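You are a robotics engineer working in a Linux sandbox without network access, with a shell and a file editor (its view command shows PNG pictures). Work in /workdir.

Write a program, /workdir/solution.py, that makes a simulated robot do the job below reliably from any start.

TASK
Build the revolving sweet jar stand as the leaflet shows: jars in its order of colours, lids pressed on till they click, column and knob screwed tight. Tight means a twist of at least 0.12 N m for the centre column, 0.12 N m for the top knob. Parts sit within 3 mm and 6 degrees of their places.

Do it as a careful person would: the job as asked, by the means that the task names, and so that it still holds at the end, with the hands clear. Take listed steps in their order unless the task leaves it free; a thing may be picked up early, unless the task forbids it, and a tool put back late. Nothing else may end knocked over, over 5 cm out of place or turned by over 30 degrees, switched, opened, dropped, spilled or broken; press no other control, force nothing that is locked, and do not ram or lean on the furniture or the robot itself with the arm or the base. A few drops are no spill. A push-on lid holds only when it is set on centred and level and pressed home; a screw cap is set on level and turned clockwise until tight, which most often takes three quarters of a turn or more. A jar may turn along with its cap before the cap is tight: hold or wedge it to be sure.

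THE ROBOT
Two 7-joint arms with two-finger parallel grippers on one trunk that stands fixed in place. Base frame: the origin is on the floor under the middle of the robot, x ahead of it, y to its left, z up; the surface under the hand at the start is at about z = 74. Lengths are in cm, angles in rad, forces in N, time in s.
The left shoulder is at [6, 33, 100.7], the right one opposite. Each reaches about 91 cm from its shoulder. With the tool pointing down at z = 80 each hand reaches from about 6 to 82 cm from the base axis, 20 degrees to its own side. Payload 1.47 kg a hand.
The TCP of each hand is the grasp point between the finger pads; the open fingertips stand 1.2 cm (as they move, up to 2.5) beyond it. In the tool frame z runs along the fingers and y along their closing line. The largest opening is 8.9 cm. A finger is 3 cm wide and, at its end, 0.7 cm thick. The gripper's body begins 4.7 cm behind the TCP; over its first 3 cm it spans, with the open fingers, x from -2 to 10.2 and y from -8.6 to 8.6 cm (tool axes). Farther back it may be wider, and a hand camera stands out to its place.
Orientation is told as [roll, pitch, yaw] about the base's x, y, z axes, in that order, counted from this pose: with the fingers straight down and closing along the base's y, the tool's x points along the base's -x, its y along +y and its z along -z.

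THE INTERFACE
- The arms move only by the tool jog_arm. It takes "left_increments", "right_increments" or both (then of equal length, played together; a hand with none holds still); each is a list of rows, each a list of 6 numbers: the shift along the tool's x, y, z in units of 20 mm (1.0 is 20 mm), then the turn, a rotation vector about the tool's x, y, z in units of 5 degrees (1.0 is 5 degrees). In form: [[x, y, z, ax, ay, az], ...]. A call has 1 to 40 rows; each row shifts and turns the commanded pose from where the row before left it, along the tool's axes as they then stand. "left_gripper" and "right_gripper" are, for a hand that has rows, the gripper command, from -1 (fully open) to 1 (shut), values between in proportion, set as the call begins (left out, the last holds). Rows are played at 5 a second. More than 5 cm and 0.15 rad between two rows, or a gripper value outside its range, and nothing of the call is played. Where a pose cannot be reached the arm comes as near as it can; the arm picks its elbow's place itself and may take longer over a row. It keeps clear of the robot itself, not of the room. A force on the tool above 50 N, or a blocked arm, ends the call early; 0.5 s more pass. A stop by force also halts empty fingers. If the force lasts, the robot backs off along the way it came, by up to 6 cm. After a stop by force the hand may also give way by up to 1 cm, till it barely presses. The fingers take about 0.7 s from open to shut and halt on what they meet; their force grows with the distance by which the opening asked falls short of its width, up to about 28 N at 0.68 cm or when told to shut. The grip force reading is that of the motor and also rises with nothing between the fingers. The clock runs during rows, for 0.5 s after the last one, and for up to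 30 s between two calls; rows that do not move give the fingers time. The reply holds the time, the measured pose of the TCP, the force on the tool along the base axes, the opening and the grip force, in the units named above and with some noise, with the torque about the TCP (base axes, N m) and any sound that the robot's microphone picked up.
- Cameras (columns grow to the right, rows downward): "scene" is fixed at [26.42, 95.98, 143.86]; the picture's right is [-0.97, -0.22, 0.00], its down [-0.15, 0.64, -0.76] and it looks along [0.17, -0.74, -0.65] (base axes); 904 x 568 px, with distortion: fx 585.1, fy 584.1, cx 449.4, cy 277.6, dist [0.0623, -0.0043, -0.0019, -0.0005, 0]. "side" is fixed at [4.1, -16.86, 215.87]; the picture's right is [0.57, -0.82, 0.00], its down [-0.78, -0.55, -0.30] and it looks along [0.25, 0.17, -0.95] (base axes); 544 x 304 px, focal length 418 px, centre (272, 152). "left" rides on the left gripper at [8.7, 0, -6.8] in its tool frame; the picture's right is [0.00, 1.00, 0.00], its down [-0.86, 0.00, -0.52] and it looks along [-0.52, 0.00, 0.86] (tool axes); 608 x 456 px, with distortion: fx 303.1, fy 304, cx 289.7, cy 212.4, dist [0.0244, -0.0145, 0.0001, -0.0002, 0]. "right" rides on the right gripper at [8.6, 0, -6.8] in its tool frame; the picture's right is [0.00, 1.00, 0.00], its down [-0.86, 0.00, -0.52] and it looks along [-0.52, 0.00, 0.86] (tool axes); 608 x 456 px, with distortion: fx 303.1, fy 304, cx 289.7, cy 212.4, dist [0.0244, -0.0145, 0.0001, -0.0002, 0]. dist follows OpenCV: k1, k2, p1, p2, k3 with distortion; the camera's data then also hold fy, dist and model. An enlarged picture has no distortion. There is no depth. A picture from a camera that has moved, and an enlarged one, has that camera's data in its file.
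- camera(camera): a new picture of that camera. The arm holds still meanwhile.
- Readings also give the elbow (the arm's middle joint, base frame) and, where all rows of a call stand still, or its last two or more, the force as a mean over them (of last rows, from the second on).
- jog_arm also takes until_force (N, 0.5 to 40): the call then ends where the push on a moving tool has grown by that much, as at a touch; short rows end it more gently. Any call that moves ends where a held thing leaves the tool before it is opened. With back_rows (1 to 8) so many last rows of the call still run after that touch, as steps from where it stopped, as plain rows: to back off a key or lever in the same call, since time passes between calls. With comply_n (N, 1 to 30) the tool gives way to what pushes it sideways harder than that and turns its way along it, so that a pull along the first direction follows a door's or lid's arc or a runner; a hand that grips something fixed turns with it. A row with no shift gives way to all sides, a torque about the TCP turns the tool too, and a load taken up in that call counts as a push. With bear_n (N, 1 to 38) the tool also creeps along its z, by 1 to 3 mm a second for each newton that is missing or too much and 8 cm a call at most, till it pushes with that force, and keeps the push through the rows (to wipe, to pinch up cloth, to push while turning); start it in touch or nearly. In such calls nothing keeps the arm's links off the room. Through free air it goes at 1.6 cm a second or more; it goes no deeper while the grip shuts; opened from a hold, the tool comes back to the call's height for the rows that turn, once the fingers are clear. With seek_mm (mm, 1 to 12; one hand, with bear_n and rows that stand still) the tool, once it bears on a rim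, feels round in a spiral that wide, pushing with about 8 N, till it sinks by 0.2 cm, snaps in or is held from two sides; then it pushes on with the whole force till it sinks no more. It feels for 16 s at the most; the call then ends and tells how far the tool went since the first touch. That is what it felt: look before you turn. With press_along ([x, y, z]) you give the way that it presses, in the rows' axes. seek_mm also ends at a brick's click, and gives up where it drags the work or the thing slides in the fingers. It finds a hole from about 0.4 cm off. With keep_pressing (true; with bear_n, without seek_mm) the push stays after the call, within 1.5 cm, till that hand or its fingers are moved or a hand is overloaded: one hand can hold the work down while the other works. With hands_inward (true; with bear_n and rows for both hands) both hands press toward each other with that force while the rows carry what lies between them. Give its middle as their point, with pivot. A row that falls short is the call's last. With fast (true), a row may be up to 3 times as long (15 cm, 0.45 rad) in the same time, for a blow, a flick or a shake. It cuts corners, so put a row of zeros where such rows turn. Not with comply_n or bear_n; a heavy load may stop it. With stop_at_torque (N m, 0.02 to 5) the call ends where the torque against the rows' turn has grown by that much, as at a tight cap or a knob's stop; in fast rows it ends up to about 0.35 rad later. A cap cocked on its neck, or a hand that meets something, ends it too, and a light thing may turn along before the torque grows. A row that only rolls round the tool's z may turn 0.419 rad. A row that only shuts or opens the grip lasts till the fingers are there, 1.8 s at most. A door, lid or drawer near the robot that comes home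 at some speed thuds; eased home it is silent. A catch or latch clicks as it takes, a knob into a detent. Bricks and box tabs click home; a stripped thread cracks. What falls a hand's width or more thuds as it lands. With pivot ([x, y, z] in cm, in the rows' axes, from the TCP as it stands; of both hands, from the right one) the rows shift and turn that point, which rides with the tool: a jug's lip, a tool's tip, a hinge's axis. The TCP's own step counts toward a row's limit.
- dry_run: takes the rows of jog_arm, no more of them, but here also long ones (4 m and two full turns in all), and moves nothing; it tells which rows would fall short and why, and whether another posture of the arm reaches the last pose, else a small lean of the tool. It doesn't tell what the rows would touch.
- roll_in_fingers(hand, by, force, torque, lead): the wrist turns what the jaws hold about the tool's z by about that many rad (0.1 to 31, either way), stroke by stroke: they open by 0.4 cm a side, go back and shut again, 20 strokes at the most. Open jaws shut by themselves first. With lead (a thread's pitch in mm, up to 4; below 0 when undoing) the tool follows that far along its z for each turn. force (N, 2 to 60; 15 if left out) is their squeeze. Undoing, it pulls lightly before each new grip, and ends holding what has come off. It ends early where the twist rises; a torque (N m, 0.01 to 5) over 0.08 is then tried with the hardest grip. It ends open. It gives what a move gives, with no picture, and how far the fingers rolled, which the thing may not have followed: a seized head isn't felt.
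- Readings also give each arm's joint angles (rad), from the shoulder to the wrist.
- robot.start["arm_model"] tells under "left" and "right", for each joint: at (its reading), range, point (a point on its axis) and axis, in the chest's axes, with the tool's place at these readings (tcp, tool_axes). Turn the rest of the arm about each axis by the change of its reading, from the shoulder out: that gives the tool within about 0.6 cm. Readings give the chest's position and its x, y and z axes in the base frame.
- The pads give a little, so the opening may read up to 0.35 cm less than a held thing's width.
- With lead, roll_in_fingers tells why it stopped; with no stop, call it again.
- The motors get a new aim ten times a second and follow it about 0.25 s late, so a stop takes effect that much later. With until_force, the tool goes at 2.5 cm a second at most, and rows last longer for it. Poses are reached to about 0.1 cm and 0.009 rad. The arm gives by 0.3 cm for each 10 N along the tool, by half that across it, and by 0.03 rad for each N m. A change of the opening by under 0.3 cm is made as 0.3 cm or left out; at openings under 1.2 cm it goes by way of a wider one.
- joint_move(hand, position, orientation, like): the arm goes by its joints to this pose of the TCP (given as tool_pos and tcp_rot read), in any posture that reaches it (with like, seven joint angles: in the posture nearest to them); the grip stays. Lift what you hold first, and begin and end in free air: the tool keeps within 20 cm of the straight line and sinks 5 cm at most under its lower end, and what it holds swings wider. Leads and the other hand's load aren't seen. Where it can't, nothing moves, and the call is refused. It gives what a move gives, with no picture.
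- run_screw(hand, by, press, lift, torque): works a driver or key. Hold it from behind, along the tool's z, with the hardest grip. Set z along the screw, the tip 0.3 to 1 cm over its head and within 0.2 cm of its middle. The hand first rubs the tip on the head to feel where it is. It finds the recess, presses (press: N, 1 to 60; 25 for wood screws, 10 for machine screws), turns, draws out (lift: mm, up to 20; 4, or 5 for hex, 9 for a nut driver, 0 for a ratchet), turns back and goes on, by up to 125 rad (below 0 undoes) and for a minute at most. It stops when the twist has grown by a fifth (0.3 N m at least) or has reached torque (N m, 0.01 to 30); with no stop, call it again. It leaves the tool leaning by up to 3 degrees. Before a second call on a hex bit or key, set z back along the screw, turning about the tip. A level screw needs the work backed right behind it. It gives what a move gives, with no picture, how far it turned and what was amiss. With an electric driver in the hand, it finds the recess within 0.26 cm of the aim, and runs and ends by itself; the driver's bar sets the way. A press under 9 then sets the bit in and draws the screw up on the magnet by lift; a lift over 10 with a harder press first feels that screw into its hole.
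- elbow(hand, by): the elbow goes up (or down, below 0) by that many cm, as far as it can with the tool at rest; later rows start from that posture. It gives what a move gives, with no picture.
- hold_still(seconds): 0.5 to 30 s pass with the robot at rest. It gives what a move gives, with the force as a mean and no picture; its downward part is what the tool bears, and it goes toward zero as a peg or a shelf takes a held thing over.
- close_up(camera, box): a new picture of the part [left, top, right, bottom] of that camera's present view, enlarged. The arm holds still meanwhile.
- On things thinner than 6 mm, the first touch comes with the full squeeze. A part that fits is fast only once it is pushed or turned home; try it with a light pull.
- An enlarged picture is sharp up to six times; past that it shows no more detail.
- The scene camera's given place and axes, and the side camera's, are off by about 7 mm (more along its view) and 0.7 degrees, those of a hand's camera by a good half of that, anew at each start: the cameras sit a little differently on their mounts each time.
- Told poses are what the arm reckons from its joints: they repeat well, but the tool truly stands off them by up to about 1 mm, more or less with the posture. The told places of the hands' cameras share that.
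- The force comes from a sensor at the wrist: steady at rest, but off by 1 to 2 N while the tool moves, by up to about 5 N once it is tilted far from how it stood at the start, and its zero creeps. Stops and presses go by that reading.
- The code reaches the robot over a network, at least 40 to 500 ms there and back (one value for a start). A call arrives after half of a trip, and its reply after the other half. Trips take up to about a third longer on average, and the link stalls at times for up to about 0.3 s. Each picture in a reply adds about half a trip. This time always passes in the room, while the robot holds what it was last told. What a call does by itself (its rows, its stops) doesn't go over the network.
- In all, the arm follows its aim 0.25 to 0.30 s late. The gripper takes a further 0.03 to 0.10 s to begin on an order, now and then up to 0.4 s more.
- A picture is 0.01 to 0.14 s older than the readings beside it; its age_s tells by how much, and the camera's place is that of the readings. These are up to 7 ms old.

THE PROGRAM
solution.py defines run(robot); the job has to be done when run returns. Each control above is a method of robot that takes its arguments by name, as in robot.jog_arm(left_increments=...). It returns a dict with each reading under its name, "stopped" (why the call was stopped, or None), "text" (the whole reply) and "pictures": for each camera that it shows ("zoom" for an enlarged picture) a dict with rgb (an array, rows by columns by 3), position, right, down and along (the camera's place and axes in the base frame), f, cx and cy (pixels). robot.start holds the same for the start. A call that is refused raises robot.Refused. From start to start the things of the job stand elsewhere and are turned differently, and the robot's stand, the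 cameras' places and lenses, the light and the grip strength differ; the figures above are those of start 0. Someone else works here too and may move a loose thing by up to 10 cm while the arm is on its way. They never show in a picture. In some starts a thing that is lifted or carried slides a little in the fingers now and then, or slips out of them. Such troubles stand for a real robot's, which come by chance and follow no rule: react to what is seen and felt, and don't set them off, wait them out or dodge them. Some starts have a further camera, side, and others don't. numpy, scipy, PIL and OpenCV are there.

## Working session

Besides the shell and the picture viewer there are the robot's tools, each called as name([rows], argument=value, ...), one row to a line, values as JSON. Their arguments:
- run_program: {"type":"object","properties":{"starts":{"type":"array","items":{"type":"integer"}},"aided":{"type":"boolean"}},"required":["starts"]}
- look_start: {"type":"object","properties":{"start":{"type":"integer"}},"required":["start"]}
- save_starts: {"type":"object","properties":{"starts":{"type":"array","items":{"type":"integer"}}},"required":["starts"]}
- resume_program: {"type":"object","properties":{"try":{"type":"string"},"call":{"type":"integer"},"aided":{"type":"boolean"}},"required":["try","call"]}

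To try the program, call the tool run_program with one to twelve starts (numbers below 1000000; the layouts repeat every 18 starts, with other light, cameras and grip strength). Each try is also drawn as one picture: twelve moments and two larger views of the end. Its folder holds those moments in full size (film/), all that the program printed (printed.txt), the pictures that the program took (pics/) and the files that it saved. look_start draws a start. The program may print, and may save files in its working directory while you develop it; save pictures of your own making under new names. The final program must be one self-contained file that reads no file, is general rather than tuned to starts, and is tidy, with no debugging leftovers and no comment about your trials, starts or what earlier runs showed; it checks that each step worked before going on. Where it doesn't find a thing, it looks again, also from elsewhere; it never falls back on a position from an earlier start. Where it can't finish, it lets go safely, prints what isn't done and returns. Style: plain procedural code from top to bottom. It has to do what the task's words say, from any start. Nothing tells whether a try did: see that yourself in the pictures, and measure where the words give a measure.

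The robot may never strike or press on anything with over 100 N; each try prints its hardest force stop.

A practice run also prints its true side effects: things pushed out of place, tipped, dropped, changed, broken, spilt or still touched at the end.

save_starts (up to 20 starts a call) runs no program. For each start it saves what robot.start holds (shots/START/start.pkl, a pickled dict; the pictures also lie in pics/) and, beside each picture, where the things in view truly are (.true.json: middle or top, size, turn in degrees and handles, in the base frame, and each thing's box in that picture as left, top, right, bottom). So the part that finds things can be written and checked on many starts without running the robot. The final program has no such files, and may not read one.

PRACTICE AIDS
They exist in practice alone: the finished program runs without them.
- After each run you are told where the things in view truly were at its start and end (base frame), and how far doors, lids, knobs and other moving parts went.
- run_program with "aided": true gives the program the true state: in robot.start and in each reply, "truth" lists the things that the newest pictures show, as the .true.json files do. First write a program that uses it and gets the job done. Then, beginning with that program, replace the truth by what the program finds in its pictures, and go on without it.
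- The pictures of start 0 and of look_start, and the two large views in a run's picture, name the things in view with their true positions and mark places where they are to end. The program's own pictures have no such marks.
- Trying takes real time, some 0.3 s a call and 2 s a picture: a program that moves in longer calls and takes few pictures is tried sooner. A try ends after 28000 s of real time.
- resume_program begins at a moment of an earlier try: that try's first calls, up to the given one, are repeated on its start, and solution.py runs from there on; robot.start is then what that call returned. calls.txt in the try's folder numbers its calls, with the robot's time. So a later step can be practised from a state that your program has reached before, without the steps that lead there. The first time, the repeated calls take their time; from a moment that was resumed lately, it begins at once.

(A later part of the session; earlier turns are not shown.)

View /workdir/v/scenes0.png

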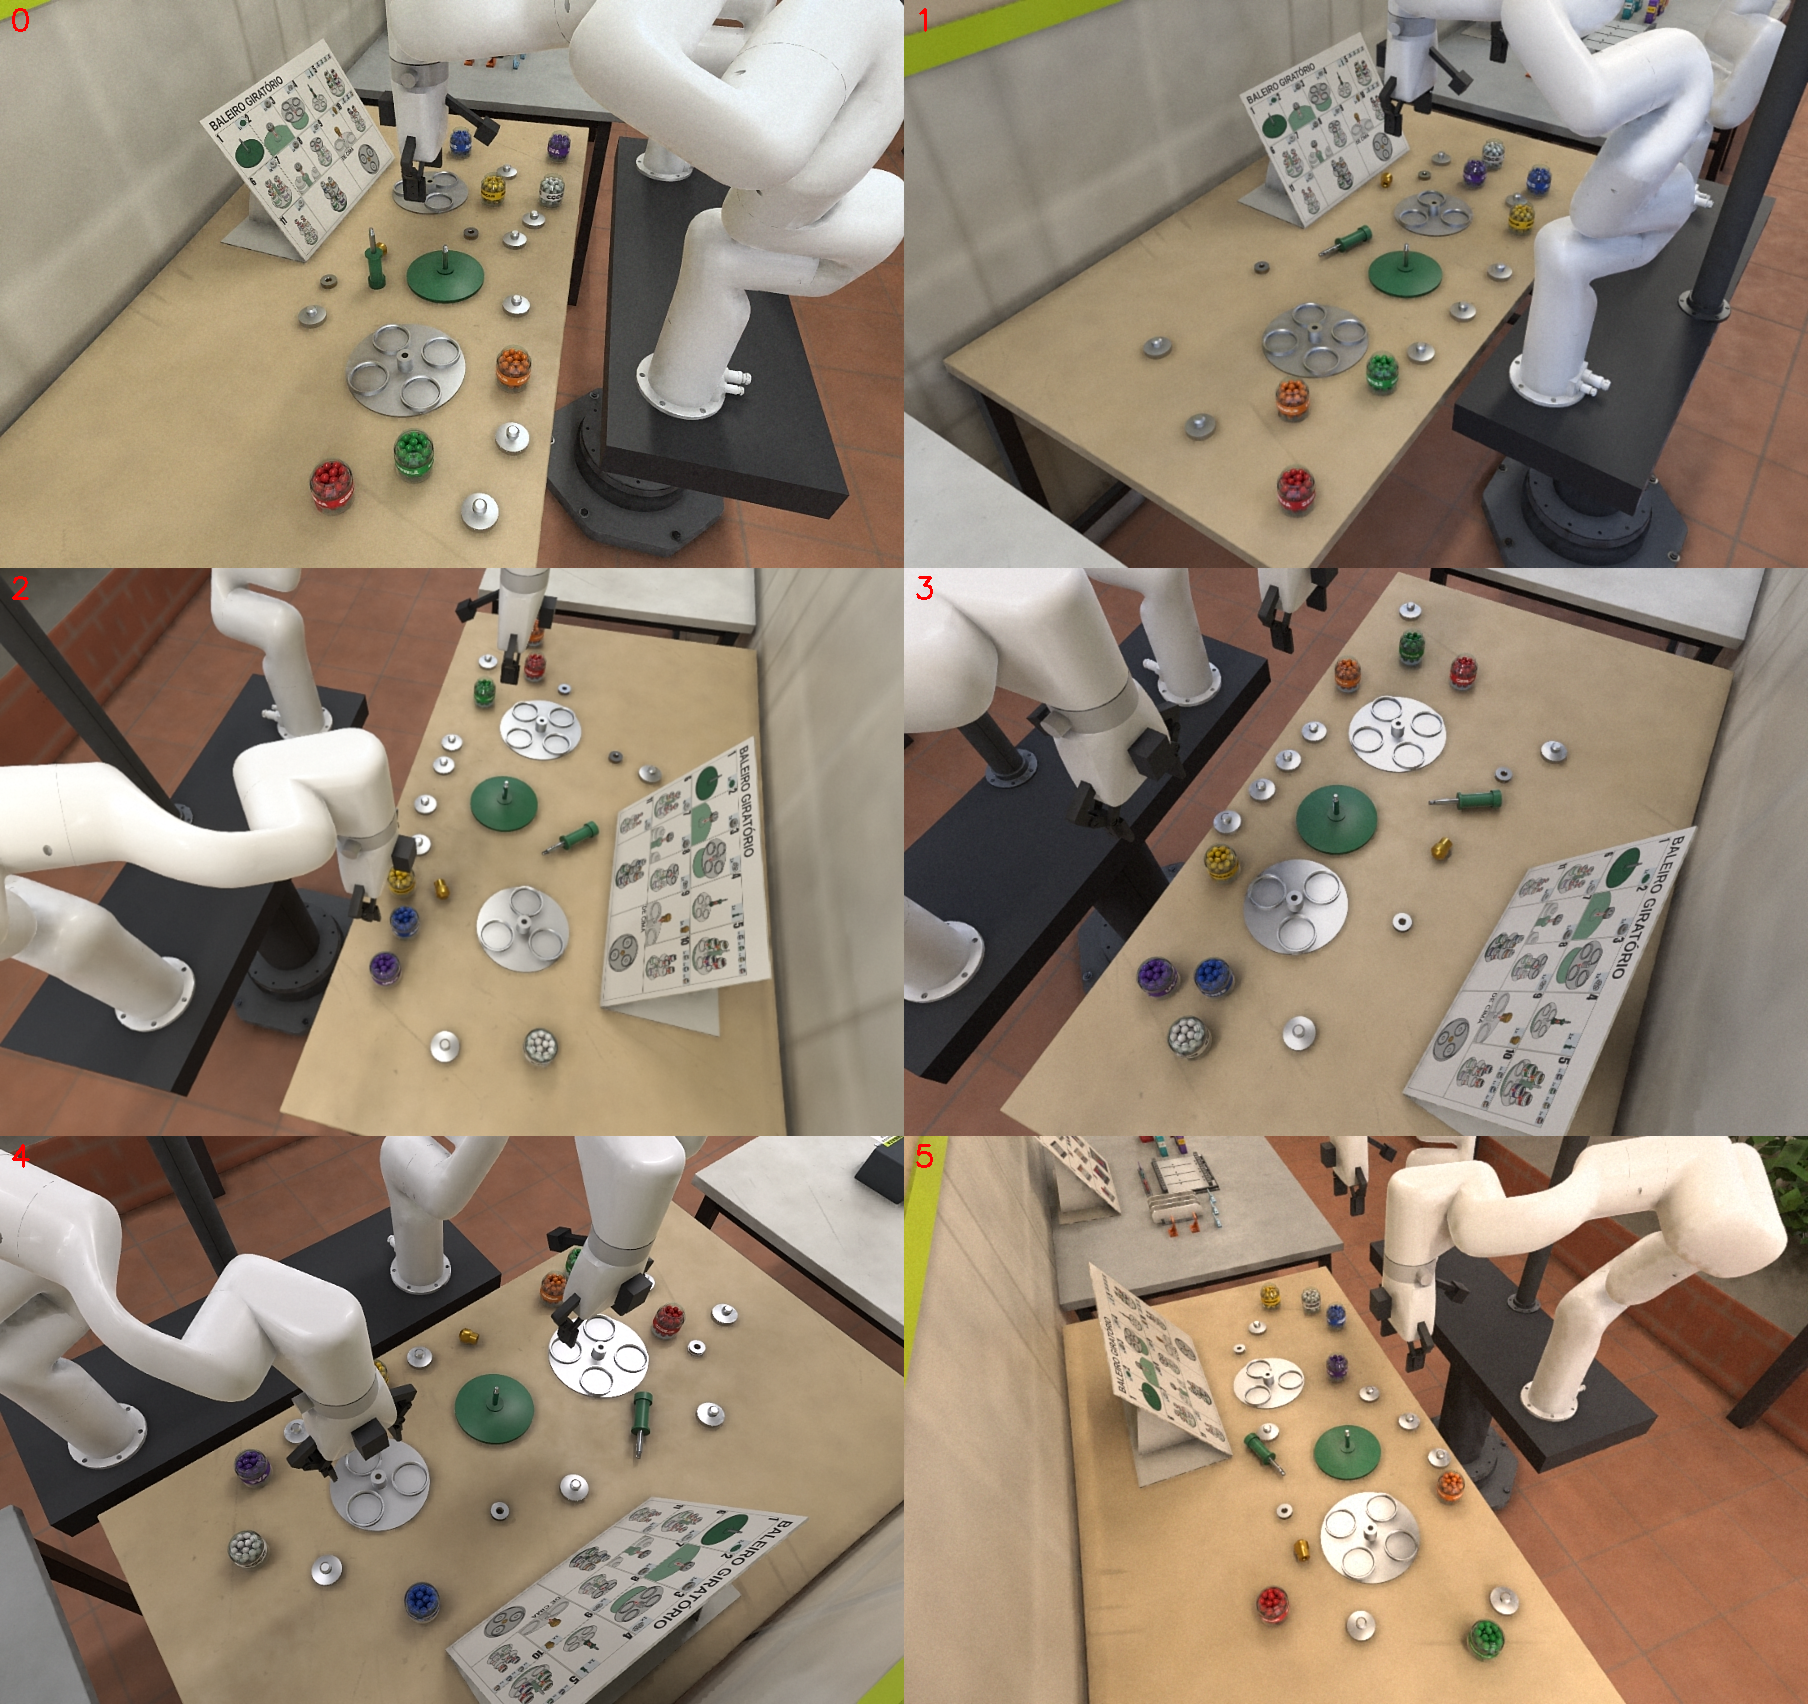

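```bash
cd /workdir; grep -E "^==" layouts.txt | cut -c1-260 | sed -n 9,18p; grep -E "column|knob|foot|carrier|bearing" layouts.txt | awk '{$1=$1};1' | sort | cut -c1-90 | sed 's/\[74.0.*//' 
```

```text
== 8 [40.38, 22.59, 109.2] [0.0, 0.0, 0.0] [44.43, -13.13, 105.39] [0.0, 0.0, 0.0] [-0.02, 0.01, 100.7] [('scene', (568, 904, 3), 585.9, [2.83, 101.55, 142.92]), ('right', (456, 608, 3), 303.1, [35.82, -13.11, 112.17]), ('left', (456, 608, 3), 303.1, [31.7, 22
== 9 [41.21, 28.08, 103.14] [0.0, 0.0, 0.0] [38.32, -8.12, 106.02] [0.0, 0.0, -0.002] [0.01, 0.01, 100.7] [('scene', (568, 904, 3), 604.8, [-1.97, 95.9, 144.23]), ('right', (456, 608, 3), 303.1, [29.71, -8.09, 112.81]), ('left', (456, 608, 3), 303.1, [32.53, 2
== 10 [39.35, 24.36, 105.13] [0.0, 0.0, 0.0] [42.96, -17.28, 103.5] [0.0, 0.0, 0.0] [-0.01, 0.0, 100.72] [('scene', (568, 904, 3), 631.8, [13.1, 90.3, 154.08]), ('right', (456, 608, 3), 303.1, [34.34, -17.25, 110.24]), ('left', (456, 608, 3), 303.1, [30.64, 24
== 11 [43.17, 16.61, 105.12] [0.002, 0.0, -0.002] [40.44, -22.56, 104.03] [0.0, 0.0, -0.001] [0.01, -0.0, 100.7] [('scene', (568, 904, 3), 583.9, [12.12, 82.58, 162.27]), ('right', (456, 608, 3), 303.1, [31.82, -22.52, 110.79]), ('left', (456, 608, 3), 303.1, 
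== 12 [45.38, 9.21, 103.26] [0.0, -0.002, 0.0] [36.13, -28.91, 110.0] [0.0, -0.002, -0.002] [0.0, -0.0, 100.7] [('scene', (568, 904, 3), 626.1, [70.83, -69.54, 146.06]), ('right', (456, 608, 3), 303.1, [27.57, -28.89, 116.69]), ('left', (456, 608, 3), 303.1, [
== 13 [41.39, 20.73, 106.0] [0.0, 0.0, 0.0] [43.58, -15.61, 99.37] [0.0, 0.0, 0.0] [-0.01, 0.02, 100.69] [('scene', (568, 904, 3), 567.0, [12.0, 92.31, 149.72]), ('right', (456, 608, 3), 303.1, [34.96, -15.59, 106.14]), ('left', (456, 608, 3), 303.1, [32.74, 2
== 14 [43.45, 15.94, 103.4] [0.0, 0.0, 0.0] [43.54, -15.53, 99.83] [0.0, 0.0, 0.0] [0.01, 0.01, 100.71] [('scene', (568, 904, 3), 578.0, [25.29, 90.13, 143.96]), ('right', (456, 608, 3), 303.1, [34.94, -15.52, 106.59]), ('left', (456, 608, 3), 303.1, [34.77, 1
== 15 [37.93, 26.56, 107.93] [0.0, 0.0, 0.0] [43.13, -16.74, 100.51] [0.002, -0.002, 0.0] [0.01, 0.02, 100.69] [('scene', (568, 904, 3), 588.9, [20.41, 100.26, 142.2]), ('right', (456, 608, 3), 303.1, [34.52, -16.76, 107.27]), ('left', (456, 608, 3), 303.1, [2
== 16 [40.33, 22.56, 109.58] [0.002, -0.002, -0.002] [44.88, -11.36, 101.52] [0.002, 0.0, -0.001] [-0.01, 0.01, 100.69] [('scene', (568, 904, 3), 748.9, [45.64, 132.86, 174.14]), ('right', (456, 608, 3), 303.1, [36.27, -11.35, 108.27]), ('left', (456, 608, 3),
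== 17 [38.55, 25.65, 109.08] [0.0, 0.0, 0.0] [43.7, -14.98, 103.73] [0.0, 0.004, 0.0] [-0.01, 0.01, 100.71] [('scene', (568, 904, 3), 679.4, [-1.81, 90.63, 156.23]), ('right', (456, 608, 3), 303.1, [35.11, -14.98, 110.53]), ('left', (456, 608, 3), 303.1, [29.8
centre column [53.5, 15.2, 80.3] [3.2, 3.2, 12.6] -88.0 0 
centre column [55.1, 21.0, 75.6] [3.2, 3.2, 12.6] 74.0 90 
centre column [56.9, 21.1, 75.6] [3.2, 3.2, 12.6] 169.0 90 
centre column [58.3, 21.0, 80.3] [3.2, 3.2, 12.6] -90.0 0 
centre column [59.5, 43.5, 75.6] [3.2, 3.2, 12.6] -48.0 90 
centre column [60.8, 19.8, 75.6] [3.2, 3.2, 12.6] 3.0 90 
centre column [63.6, 42.8, 75.6] [3.2, 3.2, 12.6] -47.0 89 [73.4, 77.8] {}
centre column [65.6, 8.0, 75.6] [3.2, 3.2, 12.6] 51.0 90 
centre column [65.9, 35.6, 75.6] [3.2, 3.2, 12.6] 86.0 90 
centre column [66.6, 13.4, 75.6] [3.2, 3.2, 12.6] -104.0 90 
centre column [66.8, 29.9, 75.6] [3.2, 3.2, 12.6] -149.0 90 
centre column [67.0, 28.4, 75.6] [3.2, 3.2, 12.6] 92.0 90 
centre column [67.5, 3.6, 75.6] [3.2, 3.2, 12.6] 57.0 90 
centre column [70.2, 23.4, 75.6] [3.2, 3.2, 12.6] 6.0 89 [73.4, 77.8] {}
centre column [70.6, 14.6, 75.6] [3.2, 3.2, 12.6] -136.0 90 
centre column [71.3, 23.9, 75.6] [3.2, 3.2, 12.6] 108.0 90 
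centre column [77.6, 8.3, 75.6] [3.2, 3.2, 12.6] 80.0 90 
centre column [78.6, 40.0, 75.6] [3.2, 3.2, 12.6] 157.0 90 
jar stand foot [40.1, 21.6, 77.8] [14.4, 14.4, 7.6] -93.0 0 
jar stand foot [41.1, 25.2, 77.8] [14.4, 14.4, 7.6] -56.0 0 
jar stand foot [41.3, 18.5, 77.8] [14.4, 14.4, 7.6] 90.0 0 
jar stand foot [41.8, 12.3, 77.8] [14.4, 14.4, 7.6] -68.0 0 
jar stand foot [41.9, 7.6, 77.8] [14.4, 14.4, 7.6] -88.0 0 
jar stand foot [44.6, 24.7, 77.8] [14.4, 14.4, 7.6] -97.0 0 
jar stand foot [45.1, 22.6, 77.8] [14.4, 14.4, 7.6] -97.0 0 
jar stand foot [45.4, 22.5, 77.8] [14.4, 14.4, 7.6] -53.0 0 
jar stand foot [46.5, 16.5, 77.8] [14.4, 14.4, 7.6] -102.0 0 
jar stand foot [47.9, 17.0, 77.8] [14.4, 14.4, 7.6] -92.0 0 
jar stand foot [48.1, 24.8, 77.8] [14.4, 14.4, 7.6] 0.0 0 
jar stand foot [50.1, 17.9, 77.8] [14.4, 14.4, 7.6] -98.0 0 
jar stand foot [52.9, 19.5, 77.8] [14.4, 14.4, 7.6] -101.0 0 
jar stand foot [53.1, 11.4, 77.8] [14.4, 14.4, 7.6] -83.0 0 
jar stand foot [54.6, 23.2, 77.8] [14.4, 14.4, 7.6] -97.0 0 
jar stand foot [54.8, 17.5, 77.8] [14.4, 14.4, 7.6] -78.0 0 
jar stand foot [54.8, 28.7, 77.8] [14.4, 14.4, 7.6] -105.0 0 
jar stand foot [56.0, 21.6, 77.8] [14.4, 14.4, 7.6] -91.0 0 
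large jar carrier [41.1, 36.1, 75.5] [18.8, 18.8, 3.0] -94.0 0 
large jar carrier [42.4, 37.2, 75.5] [18.8, 18.8, 3.0] -91.0 0 
large jar carrier [43.3, 48.5, 75.5] [18.8, 18.8, 3.0] -90.0 0 
large jar carrier [43.8, 46.4, 75.5] [18.8, 18.8, 3.0] -89.0 0 
large jar carrier [44.3, 29.4, 75.5] [18.8, 18.8, 3.0] 95.0 0 
large jar carrier [47.0, 53.3, 75.5] [18.8, 18.8, 3.0] -93.0 0 
large jar carrier [47.5, 39.1, 75.5] [18.8, 18.8, 3.0] -96.0 0 
large jar carrier [47.7, 51.9, 75.5] [18.8, 18.8, 3.0] -98.0 0 
large jar carrier [48.2, 42.6, 75.5] [18.8, 18.8, 3.0] -89.0 0 
large jar carrier [48.3, 48.5, 75.5] [18.8, 18.8, 3.0] -90.0 0 
large jar carrier [49.2, 40.0, 75.5] [18.8, 18.8, 3.0] -90.0 0 
large jar carrier [51.6, 44.5, 75.5] [18.8, 18.8, 3.0] 174.0 0 
large jar carrier [54.2, 40.7, 75.5] [18.8, 18.8, 3.0] -94.0 0 
large jar carrier [55.7, 41.7, 75.5] [18.8, 18.8, 3.0] -94.0 0 
large jar carrier [56.4, 39.3, 75.5] [18.8, 18.8, 3.0] -91.0 0 
large jar carrier [56.7, 44.9, 75.5] [18.8, 18.8, 3.0] 4.0 0 
large jar carrier [58.3, 48.5, 75.5] [18.8, 18.8, 3.0] -90.0 0 
large jar carrier [60.0, 45.0, 75.5] [18.8, 18.8, 3.0] -89.0 0 
small jar carrier [41.1, 0.5, 75.5] [17.0, 17.0, 3.0] -89.0 0 
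small jar carrier [41.7, -14.8, 75.5] [17.0, 17.0, 3.0] 87.0 0 
small jar carrier [43.9, -11.4, 75.5] [17.0, 17.0, 3.0] -2.0 0 
small jar carrier [45.5, -7.7, 75.5] [17.0, 17.0, 3.0] -88.0 0 
small jar carrier [46.2, -0.5, 75.5] [17.0, 17.0, 3.0] -86.0 0 
small jar carrier [46.3, 2.1, 75.5] [17.0, 17.0, 3.0] -108.0 0 
small jar carrier [47.6, -4.7, 75.5] [17.0, 17.0, 3.0] 90.0 0 
small jar carrier [47.7, -12.2, 75.5] [17.0, 17.0, 3.0] -169.0 0 
small jar carrier [48.3, 1.5, 75.5] [17.0, 17.0, 3.0] -90.0 0 
small jar carrier [49.6, -0.9, 75.5] [17.0, 17.0, 3.0] -88.0 0 
small jar carrier [50.6, -0.9, 75.5] [17.0, 17.0, 3.0] -77.0 0 
small jar carrier [51.4, -4.8, 75.5] [17.0, 17.0, 3.0] -99.0 0 
small jar carrier [56.5, -10.9, 75.5] [17.0, 17.0, 3.0] 96.0 0 
small jar carrier [56.7, -4.8, 75.5] [17.0, 17.0, 3.0] -111.0 0 
small jar carrier [58.3, -8.5, 75.5] [17.0, 17.0, 3.0] -90.0 0 
small jar carrier [64.3, 1.7, 75.5] [17.0, 17.0, 3.0] -108.0 0 
small jar carrier [65.1, -5.8, 75.5] [17.0, 17.0, 3.0] -56.0 0 
small jar carrier [68.2, 2.6, 75.5] [17.0, 17.0, 3.0] -82.0 0 
thrust bearing [26.1, 9.5, 74.5] [3.0, 3.0, 1.0] 103.0 0 
thrust bearing [28.5, 20.7, 74.5] [3.0, 3.0, 1.0] -95.0 0 
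thrust bearing [44.5, 2.7, 74.5] [3.0, 3.0, 1.0] 79.0 0 
thrust bearing [45.6, 4.9, 74.5] [3.0, 3.0, 1.0] -39.0 0 
thrust bearing [50.8, -22.9, 74.5] [3.0, 3.0, 1.0] 177.0 0 
thrust bearing [53.1, 64.5, 74.5] [3.0, 3.0, 1.0] -168.0 0 
thrust bearing [53.9, 11.7, 74.5] [3.0, 3.0, 1.0] -175.0 0 
thrust bearing [55.1, 31.4, 74.5] [3.0, 3.0, 1.0] 101.0 0 
thrust bearing [55.7, -13.2, 74.5] [3.0, 3.0, 1.0] 59.0 0 
thrust bearing [57.2, 13.8, 74.5] [3.0, 3.0, 1.0] 39.0 0 
thrust bearing [60.2, 34.0, 74.5] [3.0, 3.0, 1.0] 139.0 0 
thrust bearing [60.4, 60.2, 74.5] [3.0, 3.0, 1.0] 58.0 0 
thrust bearing [62.2, 22.2, 74.5] [3.0, 3.0, 1.0] 155.0 0 
thrust bearing [62.4, 5.8, 74.5] [3.0, 3.0, 1.0] -62.0 0 
thrust bearing [62.7, 21.8, 74.5] [3.0, 3.0, 1.0] -23.0 0 
thrust bearing [63.6, 59.1, 74.5] [3.0, 3.0, 1.0] 68.0 0 
thrust bearing [64.2, 15.1, 74.5] [3.0, 3.0, 1.0] 48.0 0 
thrust bearing [64.6, 11.2, 74.5] [3.0, 3.0, 1.0] -129.0 0 
thrust bearing [64.7, 35.5, 74.5] [3.0, 3.0, 1.0] 47.0 0 
thrust bearing [65.6, 33.1, 74.5] [3.0, 3.0, 1.0] 85.0 0 
thrust bearing [66.3, 13.9, 74.5] [3.0, 3.0, 1.0] -37.0 0 
thrust bearing [66.5, 3.9, 74.5] [3.0, 3.0, 1.0] 127.0 0 
thrust bearing [66.9, 23.0, 74.5] [3.0, 3.0, 1.0] -74.0 0 
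thrust bearing [67.9, -12.4, 74.5] [3.0, 3.0, 1.0] -166.0 0 
thrust bearing [68.0, 34.5, 74.5] [3.0, 3.0, 1.0] -93.0 0 
thrust bearing [69.9, 31.2, 74.5] [3.0, 3.0, 1.0] -4.0 0 
thrust bearing [70.2, 62.7, 74.5] [3.0, 3.0, 1.0] -161.0 0 
thrust bearing [70.4, 14.2, 74.5] [3.0, 3.0, 1.0] -55.0 0 
thrust bearing [70.9, 20.7, 74.5] [3.0, 3.0, 1.0] 136.0 0 
thrust bearing [71.0, 39.3, 74.5] [3.0, 3.0, 1.0] 33.0 0 
thrust bearing [71.8, 37.5, 74.5] [3.0, 3.0, 1.0] -162.0 0 
thrust bearing [73.3, 43.9, 74.5] [3.0, 3.0, 1.0] 156.0 0 
thrust bearing [74.6, -9.6, 74.5] [3.0, 3.0, 1.0] 3.0 0 
thrust bearing [77.2, 26.1, 74.5] [3.0, 3.0, 1.0] 46.0 0 
thrust bearing [77.8, 40.1, 74.5] [3.0, 3.0, 1.0] 34.0 0 
thrust bearing [78.1, 34.3, 74.5] [3.0, 3.0, 1.0] 177.0 0 
top knob [25.9, 30.6, 75.3] [2.8, 2.7, 3.5] -59.0 90 
top knob [33.4, -3.6, 75.3] [2.8, 2.7, 3.5] -123.0 90 
top knob [46.4, 3.9, 75.3] [2.8, 2.7, 3.5] 94.0 90 
top knob [47.5, 10.5, 75.3] [2.8, 2.7, 3.5] 170.0 90 
top knob [48.6, -2.3, 75.3] [2.8, 2.7, 3.5] 30.0 90 
top knob [58.2, -14.0, 75.3] [2.8, 2.7, 3.5] -114.0 90 
top knob [58.3, 25.1, 75.3] [2.8, 2.7, 3.5] -1.0 90 
top knob [60.6, 13.3, 75.3] [2.8, 2.7, 3.5] -28.0 90 
top knob [61.4, -5.5, 75.3] [2.8, 2.7, 3.5] 26.0 90 
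top knob [61.5, 28.3, 75.3] [2.8, 2.7, 3.5] 93.0 90 
top knob [61.7, 19.9, 75.3] [2.8, 2.7, 3.5] 74.0 90 
top knob [62.5, 34.1, 75.3] [2.8, 2.7, 3.5] -28.0 90 
top knob [66.9, 19.0, 75.3] [2.8, 2.7, 3.5] -11.0 90 
top knob [69.0, -10.2, 75.3] [2.8, 2.7, 3.5] -40.0 90 
top knob [70.5, 5.0, 75.3] [2.8, 2.7, 3.5] -154.0 90 
top knob [71.3, 46.8, 75.3] [2.8, 2.7, 3.5] -5.0 90 
top knob [71.8, -10.7, 75.3] [2.8, 2.7, 3.5] 147.0 90 
top knob [71.9, 1.4, 75.3] [2.8, 2.7, 3.5] 132.0 90 
```

```bash
cd /workdir; cat > solution.py <<'EOF'
import numpy as np, cv2
from scipy.spatial.transform import Rotation as Rot
R0=np.diag([-1.,1.,-1.])
def run(robot):
    s=robot.start
    def save(n,p): cv2.imwrite(n+'.png',p['rgb'][:,:,::-1])
    r=robot.close_up(camera='scene',box=[190,30,400,270]); print(r['text']); print({k:(v.shape if k=='rgb' else v) for k,v in r['pictures']['zoom'].items()})
    r=robot.joint_move(hand='right',position=[52,0,108],orientation=[0,-0.45,0]); print(r['text'])
    r=robot.camera(camera='right'); print(r['text'])
    for b in ([100,60,500,360],[150,100,300,220],[280,100,430,220],[150,200,300,320],[280,200,430,320]):
        r=robot.close_up(camera='right',box=b)
    print(r['text']);print({k:(v.shape if k=='rgb' else v) for k,v in r['pictures']['zoom'].items()})
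EOF
```

```text
(no output)
```

run_program(starts=[0], aided=true)

```text
start 0: the program ran to its end; ended at 4 s after 8 calls; force stops 0; side effects: none; picture: runs/002_start0/film.png
truly, at the start (base frame, cm): jar stand foot middle [46.5, 16.5, 77.8], turned -102.0 degrees; thrust bearing middle [66.9, 23.0, 74.5], turned -74.0 degrees; large jar carrier middle [47.5, 39.1, 75.5], turned -96.0 degrees; red sweet jar middle [50.2, 61.9, 77.1], turned 146.0 degrees; yellow sweet jar middle [42.4, -10.6, 77.1], turned -84.0 degrees; green sweet jar middle [41.3, 55.4, 77.1], turned 166.0 degrees; purple sweet jar middle [30.4, -32.6, 77.1], turned 35.0 degrees; thrust bearing middle [44.5, 2.7, 74.5], turned 79.0 degrees; small jar carrier middle [56.5, -10.9, 75.5], turned 96.0 degrees; orange sweet jar middle [30.7, 37.8, 77.1], turned -112.0 degrees; blue sweet jar middle [53.7, -29.5, 77.1], turned -105.0 degrees; white sweet jar middle [30.1, -12.9, 77.1], turned -152.0 degrees; centre column middle [58.3, 21.0, 80.3], turned -90.0 degrees; top knob middle [60.6, 13.3, 75.3], turned -28.0 degrees; jar lid middle [66.2, 32.1, 75.3], turned -67.0 degrees; jar lid middle [32.5, 21.7, 75.3], turned 115.0 degrees
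truly, at the end (base frame, cm): jar stand foot middle [46.5, 16.5, 77.8], turned -102.0 degrees; thrust bearing middle [66.9, 23.0, 74.5], turned -74.0 degrees; large jar carrier middle [47.5, 39.1, 75.5], turned -96.0 degrees; red sweet jar middle [50.2, 61.9, 77.1], turned 146.0 degrees; yellow sweet jar middle [42.4, -10.6, 77.1], turned -84.0 degrees; green sweet jar middle [41.3, 55.4, 77.1], turned 166.0 degrees; purple sweet jar middle [30.4, -32.6, 77.1], turned 35.0 degrees; thrust bearing middle [44.5, 2.7, 74.5], turned 79.0 degrees; small jar carrier middle [56.5, -10.9, 75.5], turned 96.0 degrees; orange sweet jar middle [30.7, 37.8, 77.1], turned -112.0 degrees; blue sweet jar middle [53.7, -29.5, 77.1], turned -105.0 degrees; white sweet jar middle [30.1, -12.9, 77.1], turned -152.0 degrees; centre column middle [58.3, 21.0, 80.3], turned -90.0 degrees; top knob middle [60.6, 13.3, 75.3], turned -28.0 degrees; jar lid middle [66.2, 32.1, 75.3], turned -67.0 degrees; jar lid middle [32.5, 21.7, 75.3], turned 115.0 degrees
2.40 times; it has an f, cx and cy of its own
{'position': array([ 26.42,  95.98, 143.86]), 'right': array([-0.9749, -0.2226,  0.    ]), 'down': array([-0.1456,  0.6378, -0.7563]), 'along': array([ 0.1683, -0.7373, -0.6542]), 'f': 1406.7, 'cx': 818.5, 'cy': 588.1, 'age_s': 0.084, 'rgb': (571, 904, 3)}
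time_s: 2.4
left_tool_pos: [47.71, 23.98, 100.04]
left_tcp_rot: [0.002, 0.0, 0.0]
left_force: [-0.1, 0.0, 0.4]
left_ft_torque: [0.0, -0.01, -0.01]
left_finger_gap: 8.88
left_finger_force: 0.1
left_joint angles: [1.574, -0.506, -1.155, 2.096, -0.48, 1.297, -2.532]
left_elbow: [10.8, 45.3, 127.39]
right_tool_pos: [52.02, 0.01, 108.0]
right_tcp_rot: [0.002, -0.447, -0.002]
right_force: [0.4, 0.0, -0.3]
right_ft_torque: [0.01, 0.04, 0.0]
right_finger_gap: 8.88
right_finger_force: 0.1
right_joint angles: [1.168, 0.031, -0.456, 1.815, -0.33, 0.977, -2.283]
right_elbow: [10.33, -28.68, 129.81]
chest position: [-0.02, -0.04, 100.7]
chest axes: [[1.0, 0.0, 0.0], [0.0, 1.0, 0.0], [0.0, 0.0, 1.0]]
taken
3.81 times; it has an f, cx and cy of its own
{'position': array([4.1330e+01, 2.0000e-02, 1.1038e+02]), 'right': array([0.0016, 1.    , 0.0015]), 'down': array([ 0.549 , -0.0022,  0.8359]), 'along': array([ 8.359e-01, -6.000e-04, -5.490e-01]), 'f': 1154.1, 'cx': 56.4, 'cy': 47.0, 'age_s': 0.079, 'rgb': (454, 608, 3)}
```

```bash
cd /workdir; ls -R runs/002_start0; cat runs/002_start0/calls.txt; head -c 1500 runs/002_start0/printed.txt
```

```text
runs/002_start0:
calls.txt
film
film.png
pics
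printed.txt
solution.py

runs/002_start0/film:
00_0s.png
01_0s.png
02_0s.png
03_0s.png
04_0s.png
05_0s.png
06_4s.png
07_4s.png
08_4s.png
09_4s.png
10_4s.png
11_4s.png

runs/002_start0/pics:
000_left.json
000_left.png
000_right.json
000_right.png
000_scene.json
000_scene.png
000_side.json
000_side.png
001_zoom.json
001_zoom.png
003_right.json
003_right.png
004_zoom.json
004_zoom.png
005_zoom.json
005_zoom.png
006_zoom.json
006_zoom.png
007_zoom.json
007_zoom.png
008_zoom.json
008_zoom.png
1 0.1 s close_up
2 2.4 s joint_move
3 2.5 s camera
4 2.7 s close_up
5 2.9 s close_up
6 3.1 s close_up
7 3.3 s close_up
8 3.5 s close_up
2.40 times; it has an f, cx and cy of its own
{'position': array([ 26.42,  95.98, 143.86]), 'right': array([-0.9749, -0.2226,  0.    ]), 'down': array([-0.1456,  0.6378, -0.7563]), 'along': array([ 0.1683, -0.7373, -0.6542]), 'f': 1406.7, 'cx': 818.5, 'cy': 588.1, 'age_s': 0.084, 'rgb': (571, 904, 3)}
time_s: 2.4
left_tool_pos: [47.71, 23.98, 100.04]
left_tcp_rot: [0.002, 0.0, 0.0]
left_force: [-0.1, 0.0, 0.4]
left_ft_torque: [0.0, -0.01, -0.01]
left_finger_gap: 8.88
left_finger_force: 0.1
left_joint angles: [1.574, -0.506, -1.155, 2.096, -0.48, 1.297, -2.532]
left_elbow: [10.8, 45.3, 127.39]
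right_tool_pos: [52.02, 0.01, 108.0]
right_tcp_rot: [0.002, -0.447, -0.002]
right_force: [0.4, 0.0, -0.3]
right_ft_torque: [0.01, 0.04, 0.0]
right_finger_gap: 8.88
right_finger_force: 0.1
right_joint angles: [1.168, 0.031, -0.456, 1.815, -0.33, 0.977, -2.283]
right_elbow: [10.33, -28.68, 129.81]
chest position: [-0.02, -0.04, 100.7]
chest axes: [[1.0, 0.0, 0.0], [0.0, 1.0, 0.0], [0.0, 0.0, 1.0]]
taken
3.81 times; it has an f, cx and cy of its own
{'position': array([4.1330e+01, 2.0000e-02, 1.1038e+02]), 'right': array([0.0016, 1.    , 0.0015]), 'down': array([ 0.549 , -0.0022,  0.8359]), 'along': array([ 8.359e-01, -6.000e-04, -5.490e-01]), 'f': 1154.1, 'cx': 56.4, 'cy': 47.0, 'age_s': 0.079, 'rgb': (454, 608, 3)}
```

View /workdir/runs/002_start0/pics/003_right.png

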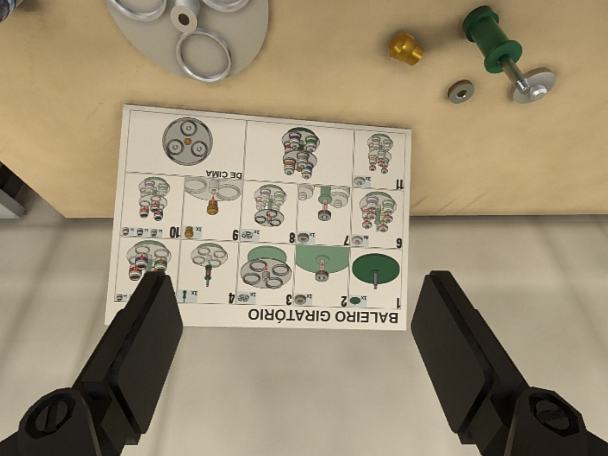

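View /workdir/runs/002_start0/film.png

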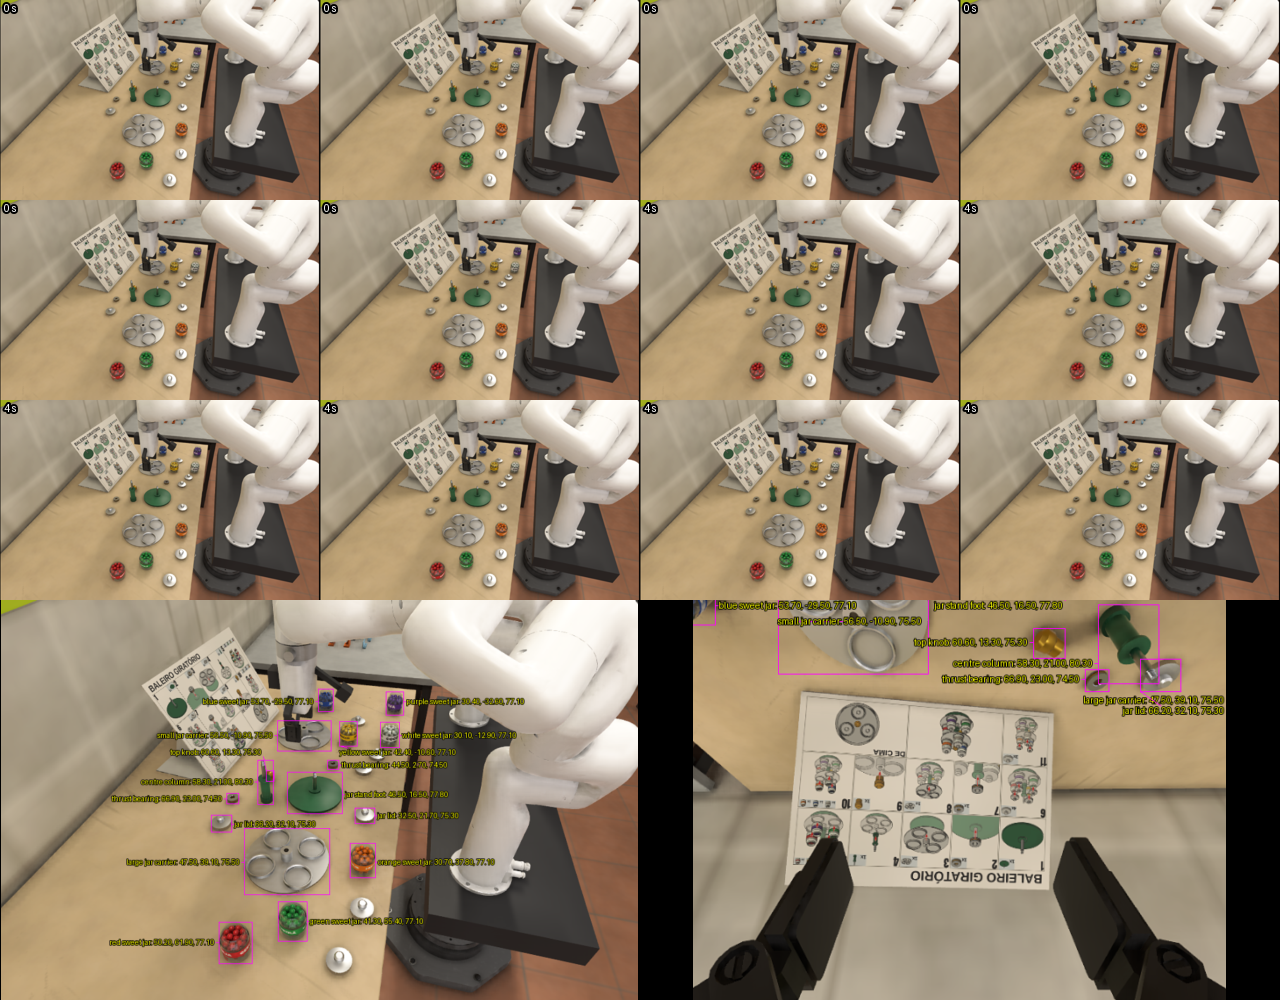

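```bash
cd /workdir; cat > solution.py <<'EOF'
import numpy as np, cv2
def run(robot):
    r=robot.joint_move(hand='right',position=[56,-2,108],orientation=[0,-0.62,0]); print(r['text'])
    r=robot.camera(camera='right'); print(r['text'])
    im=r['pictures']['right']['rgb']
    rows=[]
    for j in range(4):
        row=[]
        for i in range(4):
            b=[90+i*92,20+j*69,90+i*92+92,20+j*69+69]
            r=robot.close_up(camera='right',box=b)
            row.append(cv2.resize(r['pictures']['zoom']['rgb'],(552,414),interpolation=cv2.INTER_AREA))
        rows.append(np.hstack(row))
    cv2.imwrite('leaf.png',np.vstack(rows)[::-1,::-1,::-1])
EOF
```

```text
(no output)
```

run_program(starts=[0], aided=true)

```text
start 0: the program ran to its end; ended at 5 s after 18 calls; force stops 0; side effects: none; picture: runs/003_start0/film.png
truly, at the start (base frame, cm): jar stand foot middle [46.5, 16.5, 77.8], turned -102.0 degrees; thrust bearing middle [66.9, 23.0, 74.5], turned -74.0 degrees; large jar carrier middle [47.5, 39.1, 75.5], turned -96.0 degrees; red sweet jar middle [50.2, 61.9, 77.1], turned 146.0 degrees; yellow sweet jar middle [42.4, -10.6, 77.1], turned -84.0 degrees; green sweet jar middle [41.3, 55.4, 77.1], turned 166.0 degrees; purple sweet jar middle [30.4, -32.6, 77.1], turned 35.0 degrees; thrust bearing middle [44.5, 2.7, 74.5], turned 79.0 degrees; small jar carrier middle [56.5, -10.9, 75.5], turned 96.0 degrees; orange sweet jar middle [30.7, 37.8, 77.1], turned -112.0 degrees; blue sweet jar middle [53.7, -29.5, 77.1], turned -105.0 degrees; white sweet jar middle [30.1, -12.9, 77.1], turned -152.0 degrees; centre column middle [58.3, 21.0, 80.3], turned -90.0 degrees; top knob middle [60.6, 13.3, 75.3], turned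 -28.0 degrees; jar lid middle [66.2, 32.1, 75.3], turned -67.0 degrees; jar lid middle [32.5, 21.7, 75.3], turned 115.0 degrees
truly, at the end (base frame, cm): jar stand foot middle [46.5, 16.5, 77.8], turned -102.0 degrees; thrust bearing middle [66.9, 23.0, 74.5], turned -74.0 degrees; large jar carrier middle [47.5, 39.1, 75.5], turned -96.0 degrees; red sweet jar middle [50.2, 61.9, 77.1], turned 146.0 degrees; yellow sweet jar middle [42.4, -10.6, 77.1], turned -84.0 degrees; green sweet jar middle [41.3, 55.4, 77.1], turned 166.0 degrees; purple sweet jar middle [30.4, -32.6, 77.1], turned 35.0 degrees; thrust bearing middle [44.5, 2.7, 74.5], turned 79.0 degrees; small jar carrier middle [56.5, -10.9, 75.5], turned 96.0 degrees; orange sweet jar middle [30.7, 37.8, 77.1], turned -112.0 degrees; blue sweet jar middle [53.7, -29.5, 77.1], turned -105.0 degrees; white sweet jar middle [30.1, -12.9, 77.1], turned -152.0 degrees; centre column middle [58.3, 21.0, 80.3], turned -90.0 degrees; top knob middle [60.6, 13.3, 75.3], turned -28.0 degrees; jar lid middle [66.2, 32.1, 75.3], turned -67.0 degrees; jar lid middle [32.5, 21.7, 75.3], turned 115.0 degrees
time_s: 1.5
left_tool_pos: [47.71, 23.98, 100.04]
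left_tcp_rot: [0.002, 0.0, 0.0]
left_force: [0.0, 0.2, 0.0]
left_ft_torque: [-0.03, 0.0, -0.01]
left_finger_gap: 8.88
left_finger_force: 0.1
left_joint angles: [1.574, -0.504, -1.155, 2.096, -0.48, 1.297, -2.532]
left_elbow: [10.8, 45.3, 127.39]
right_tool_pos: [56.0, -1.94, 107.99]
right_tcp_rot: [-0.003, -0.616, -0.002]
right_force: [0.5, 0.0, -0.6]
right_ft_torque: [0.0, 0.01, 0.02]
right_finger_gap: 8.88
right_finger_force: 0.1
right_joint angles: [1.176, 0.023, -0.522, 1.897, -0.51, 0.787, -2.197]
right_elbow: [10.43, -29.18, 129.91]
chest position: [-0.02, -0.04, 100.7]
chest axes: [[1.0, 0.0001, 0.0], [-0.0001, 1.0, 0.0], [0.0, 0.0, 1.0]]
taken
```

```bash
cd /workdir; ls runs/003_start0; 
```

```text
calls.txt
film
film.png
leaf.png
pics
printed.txt
solution.py
```

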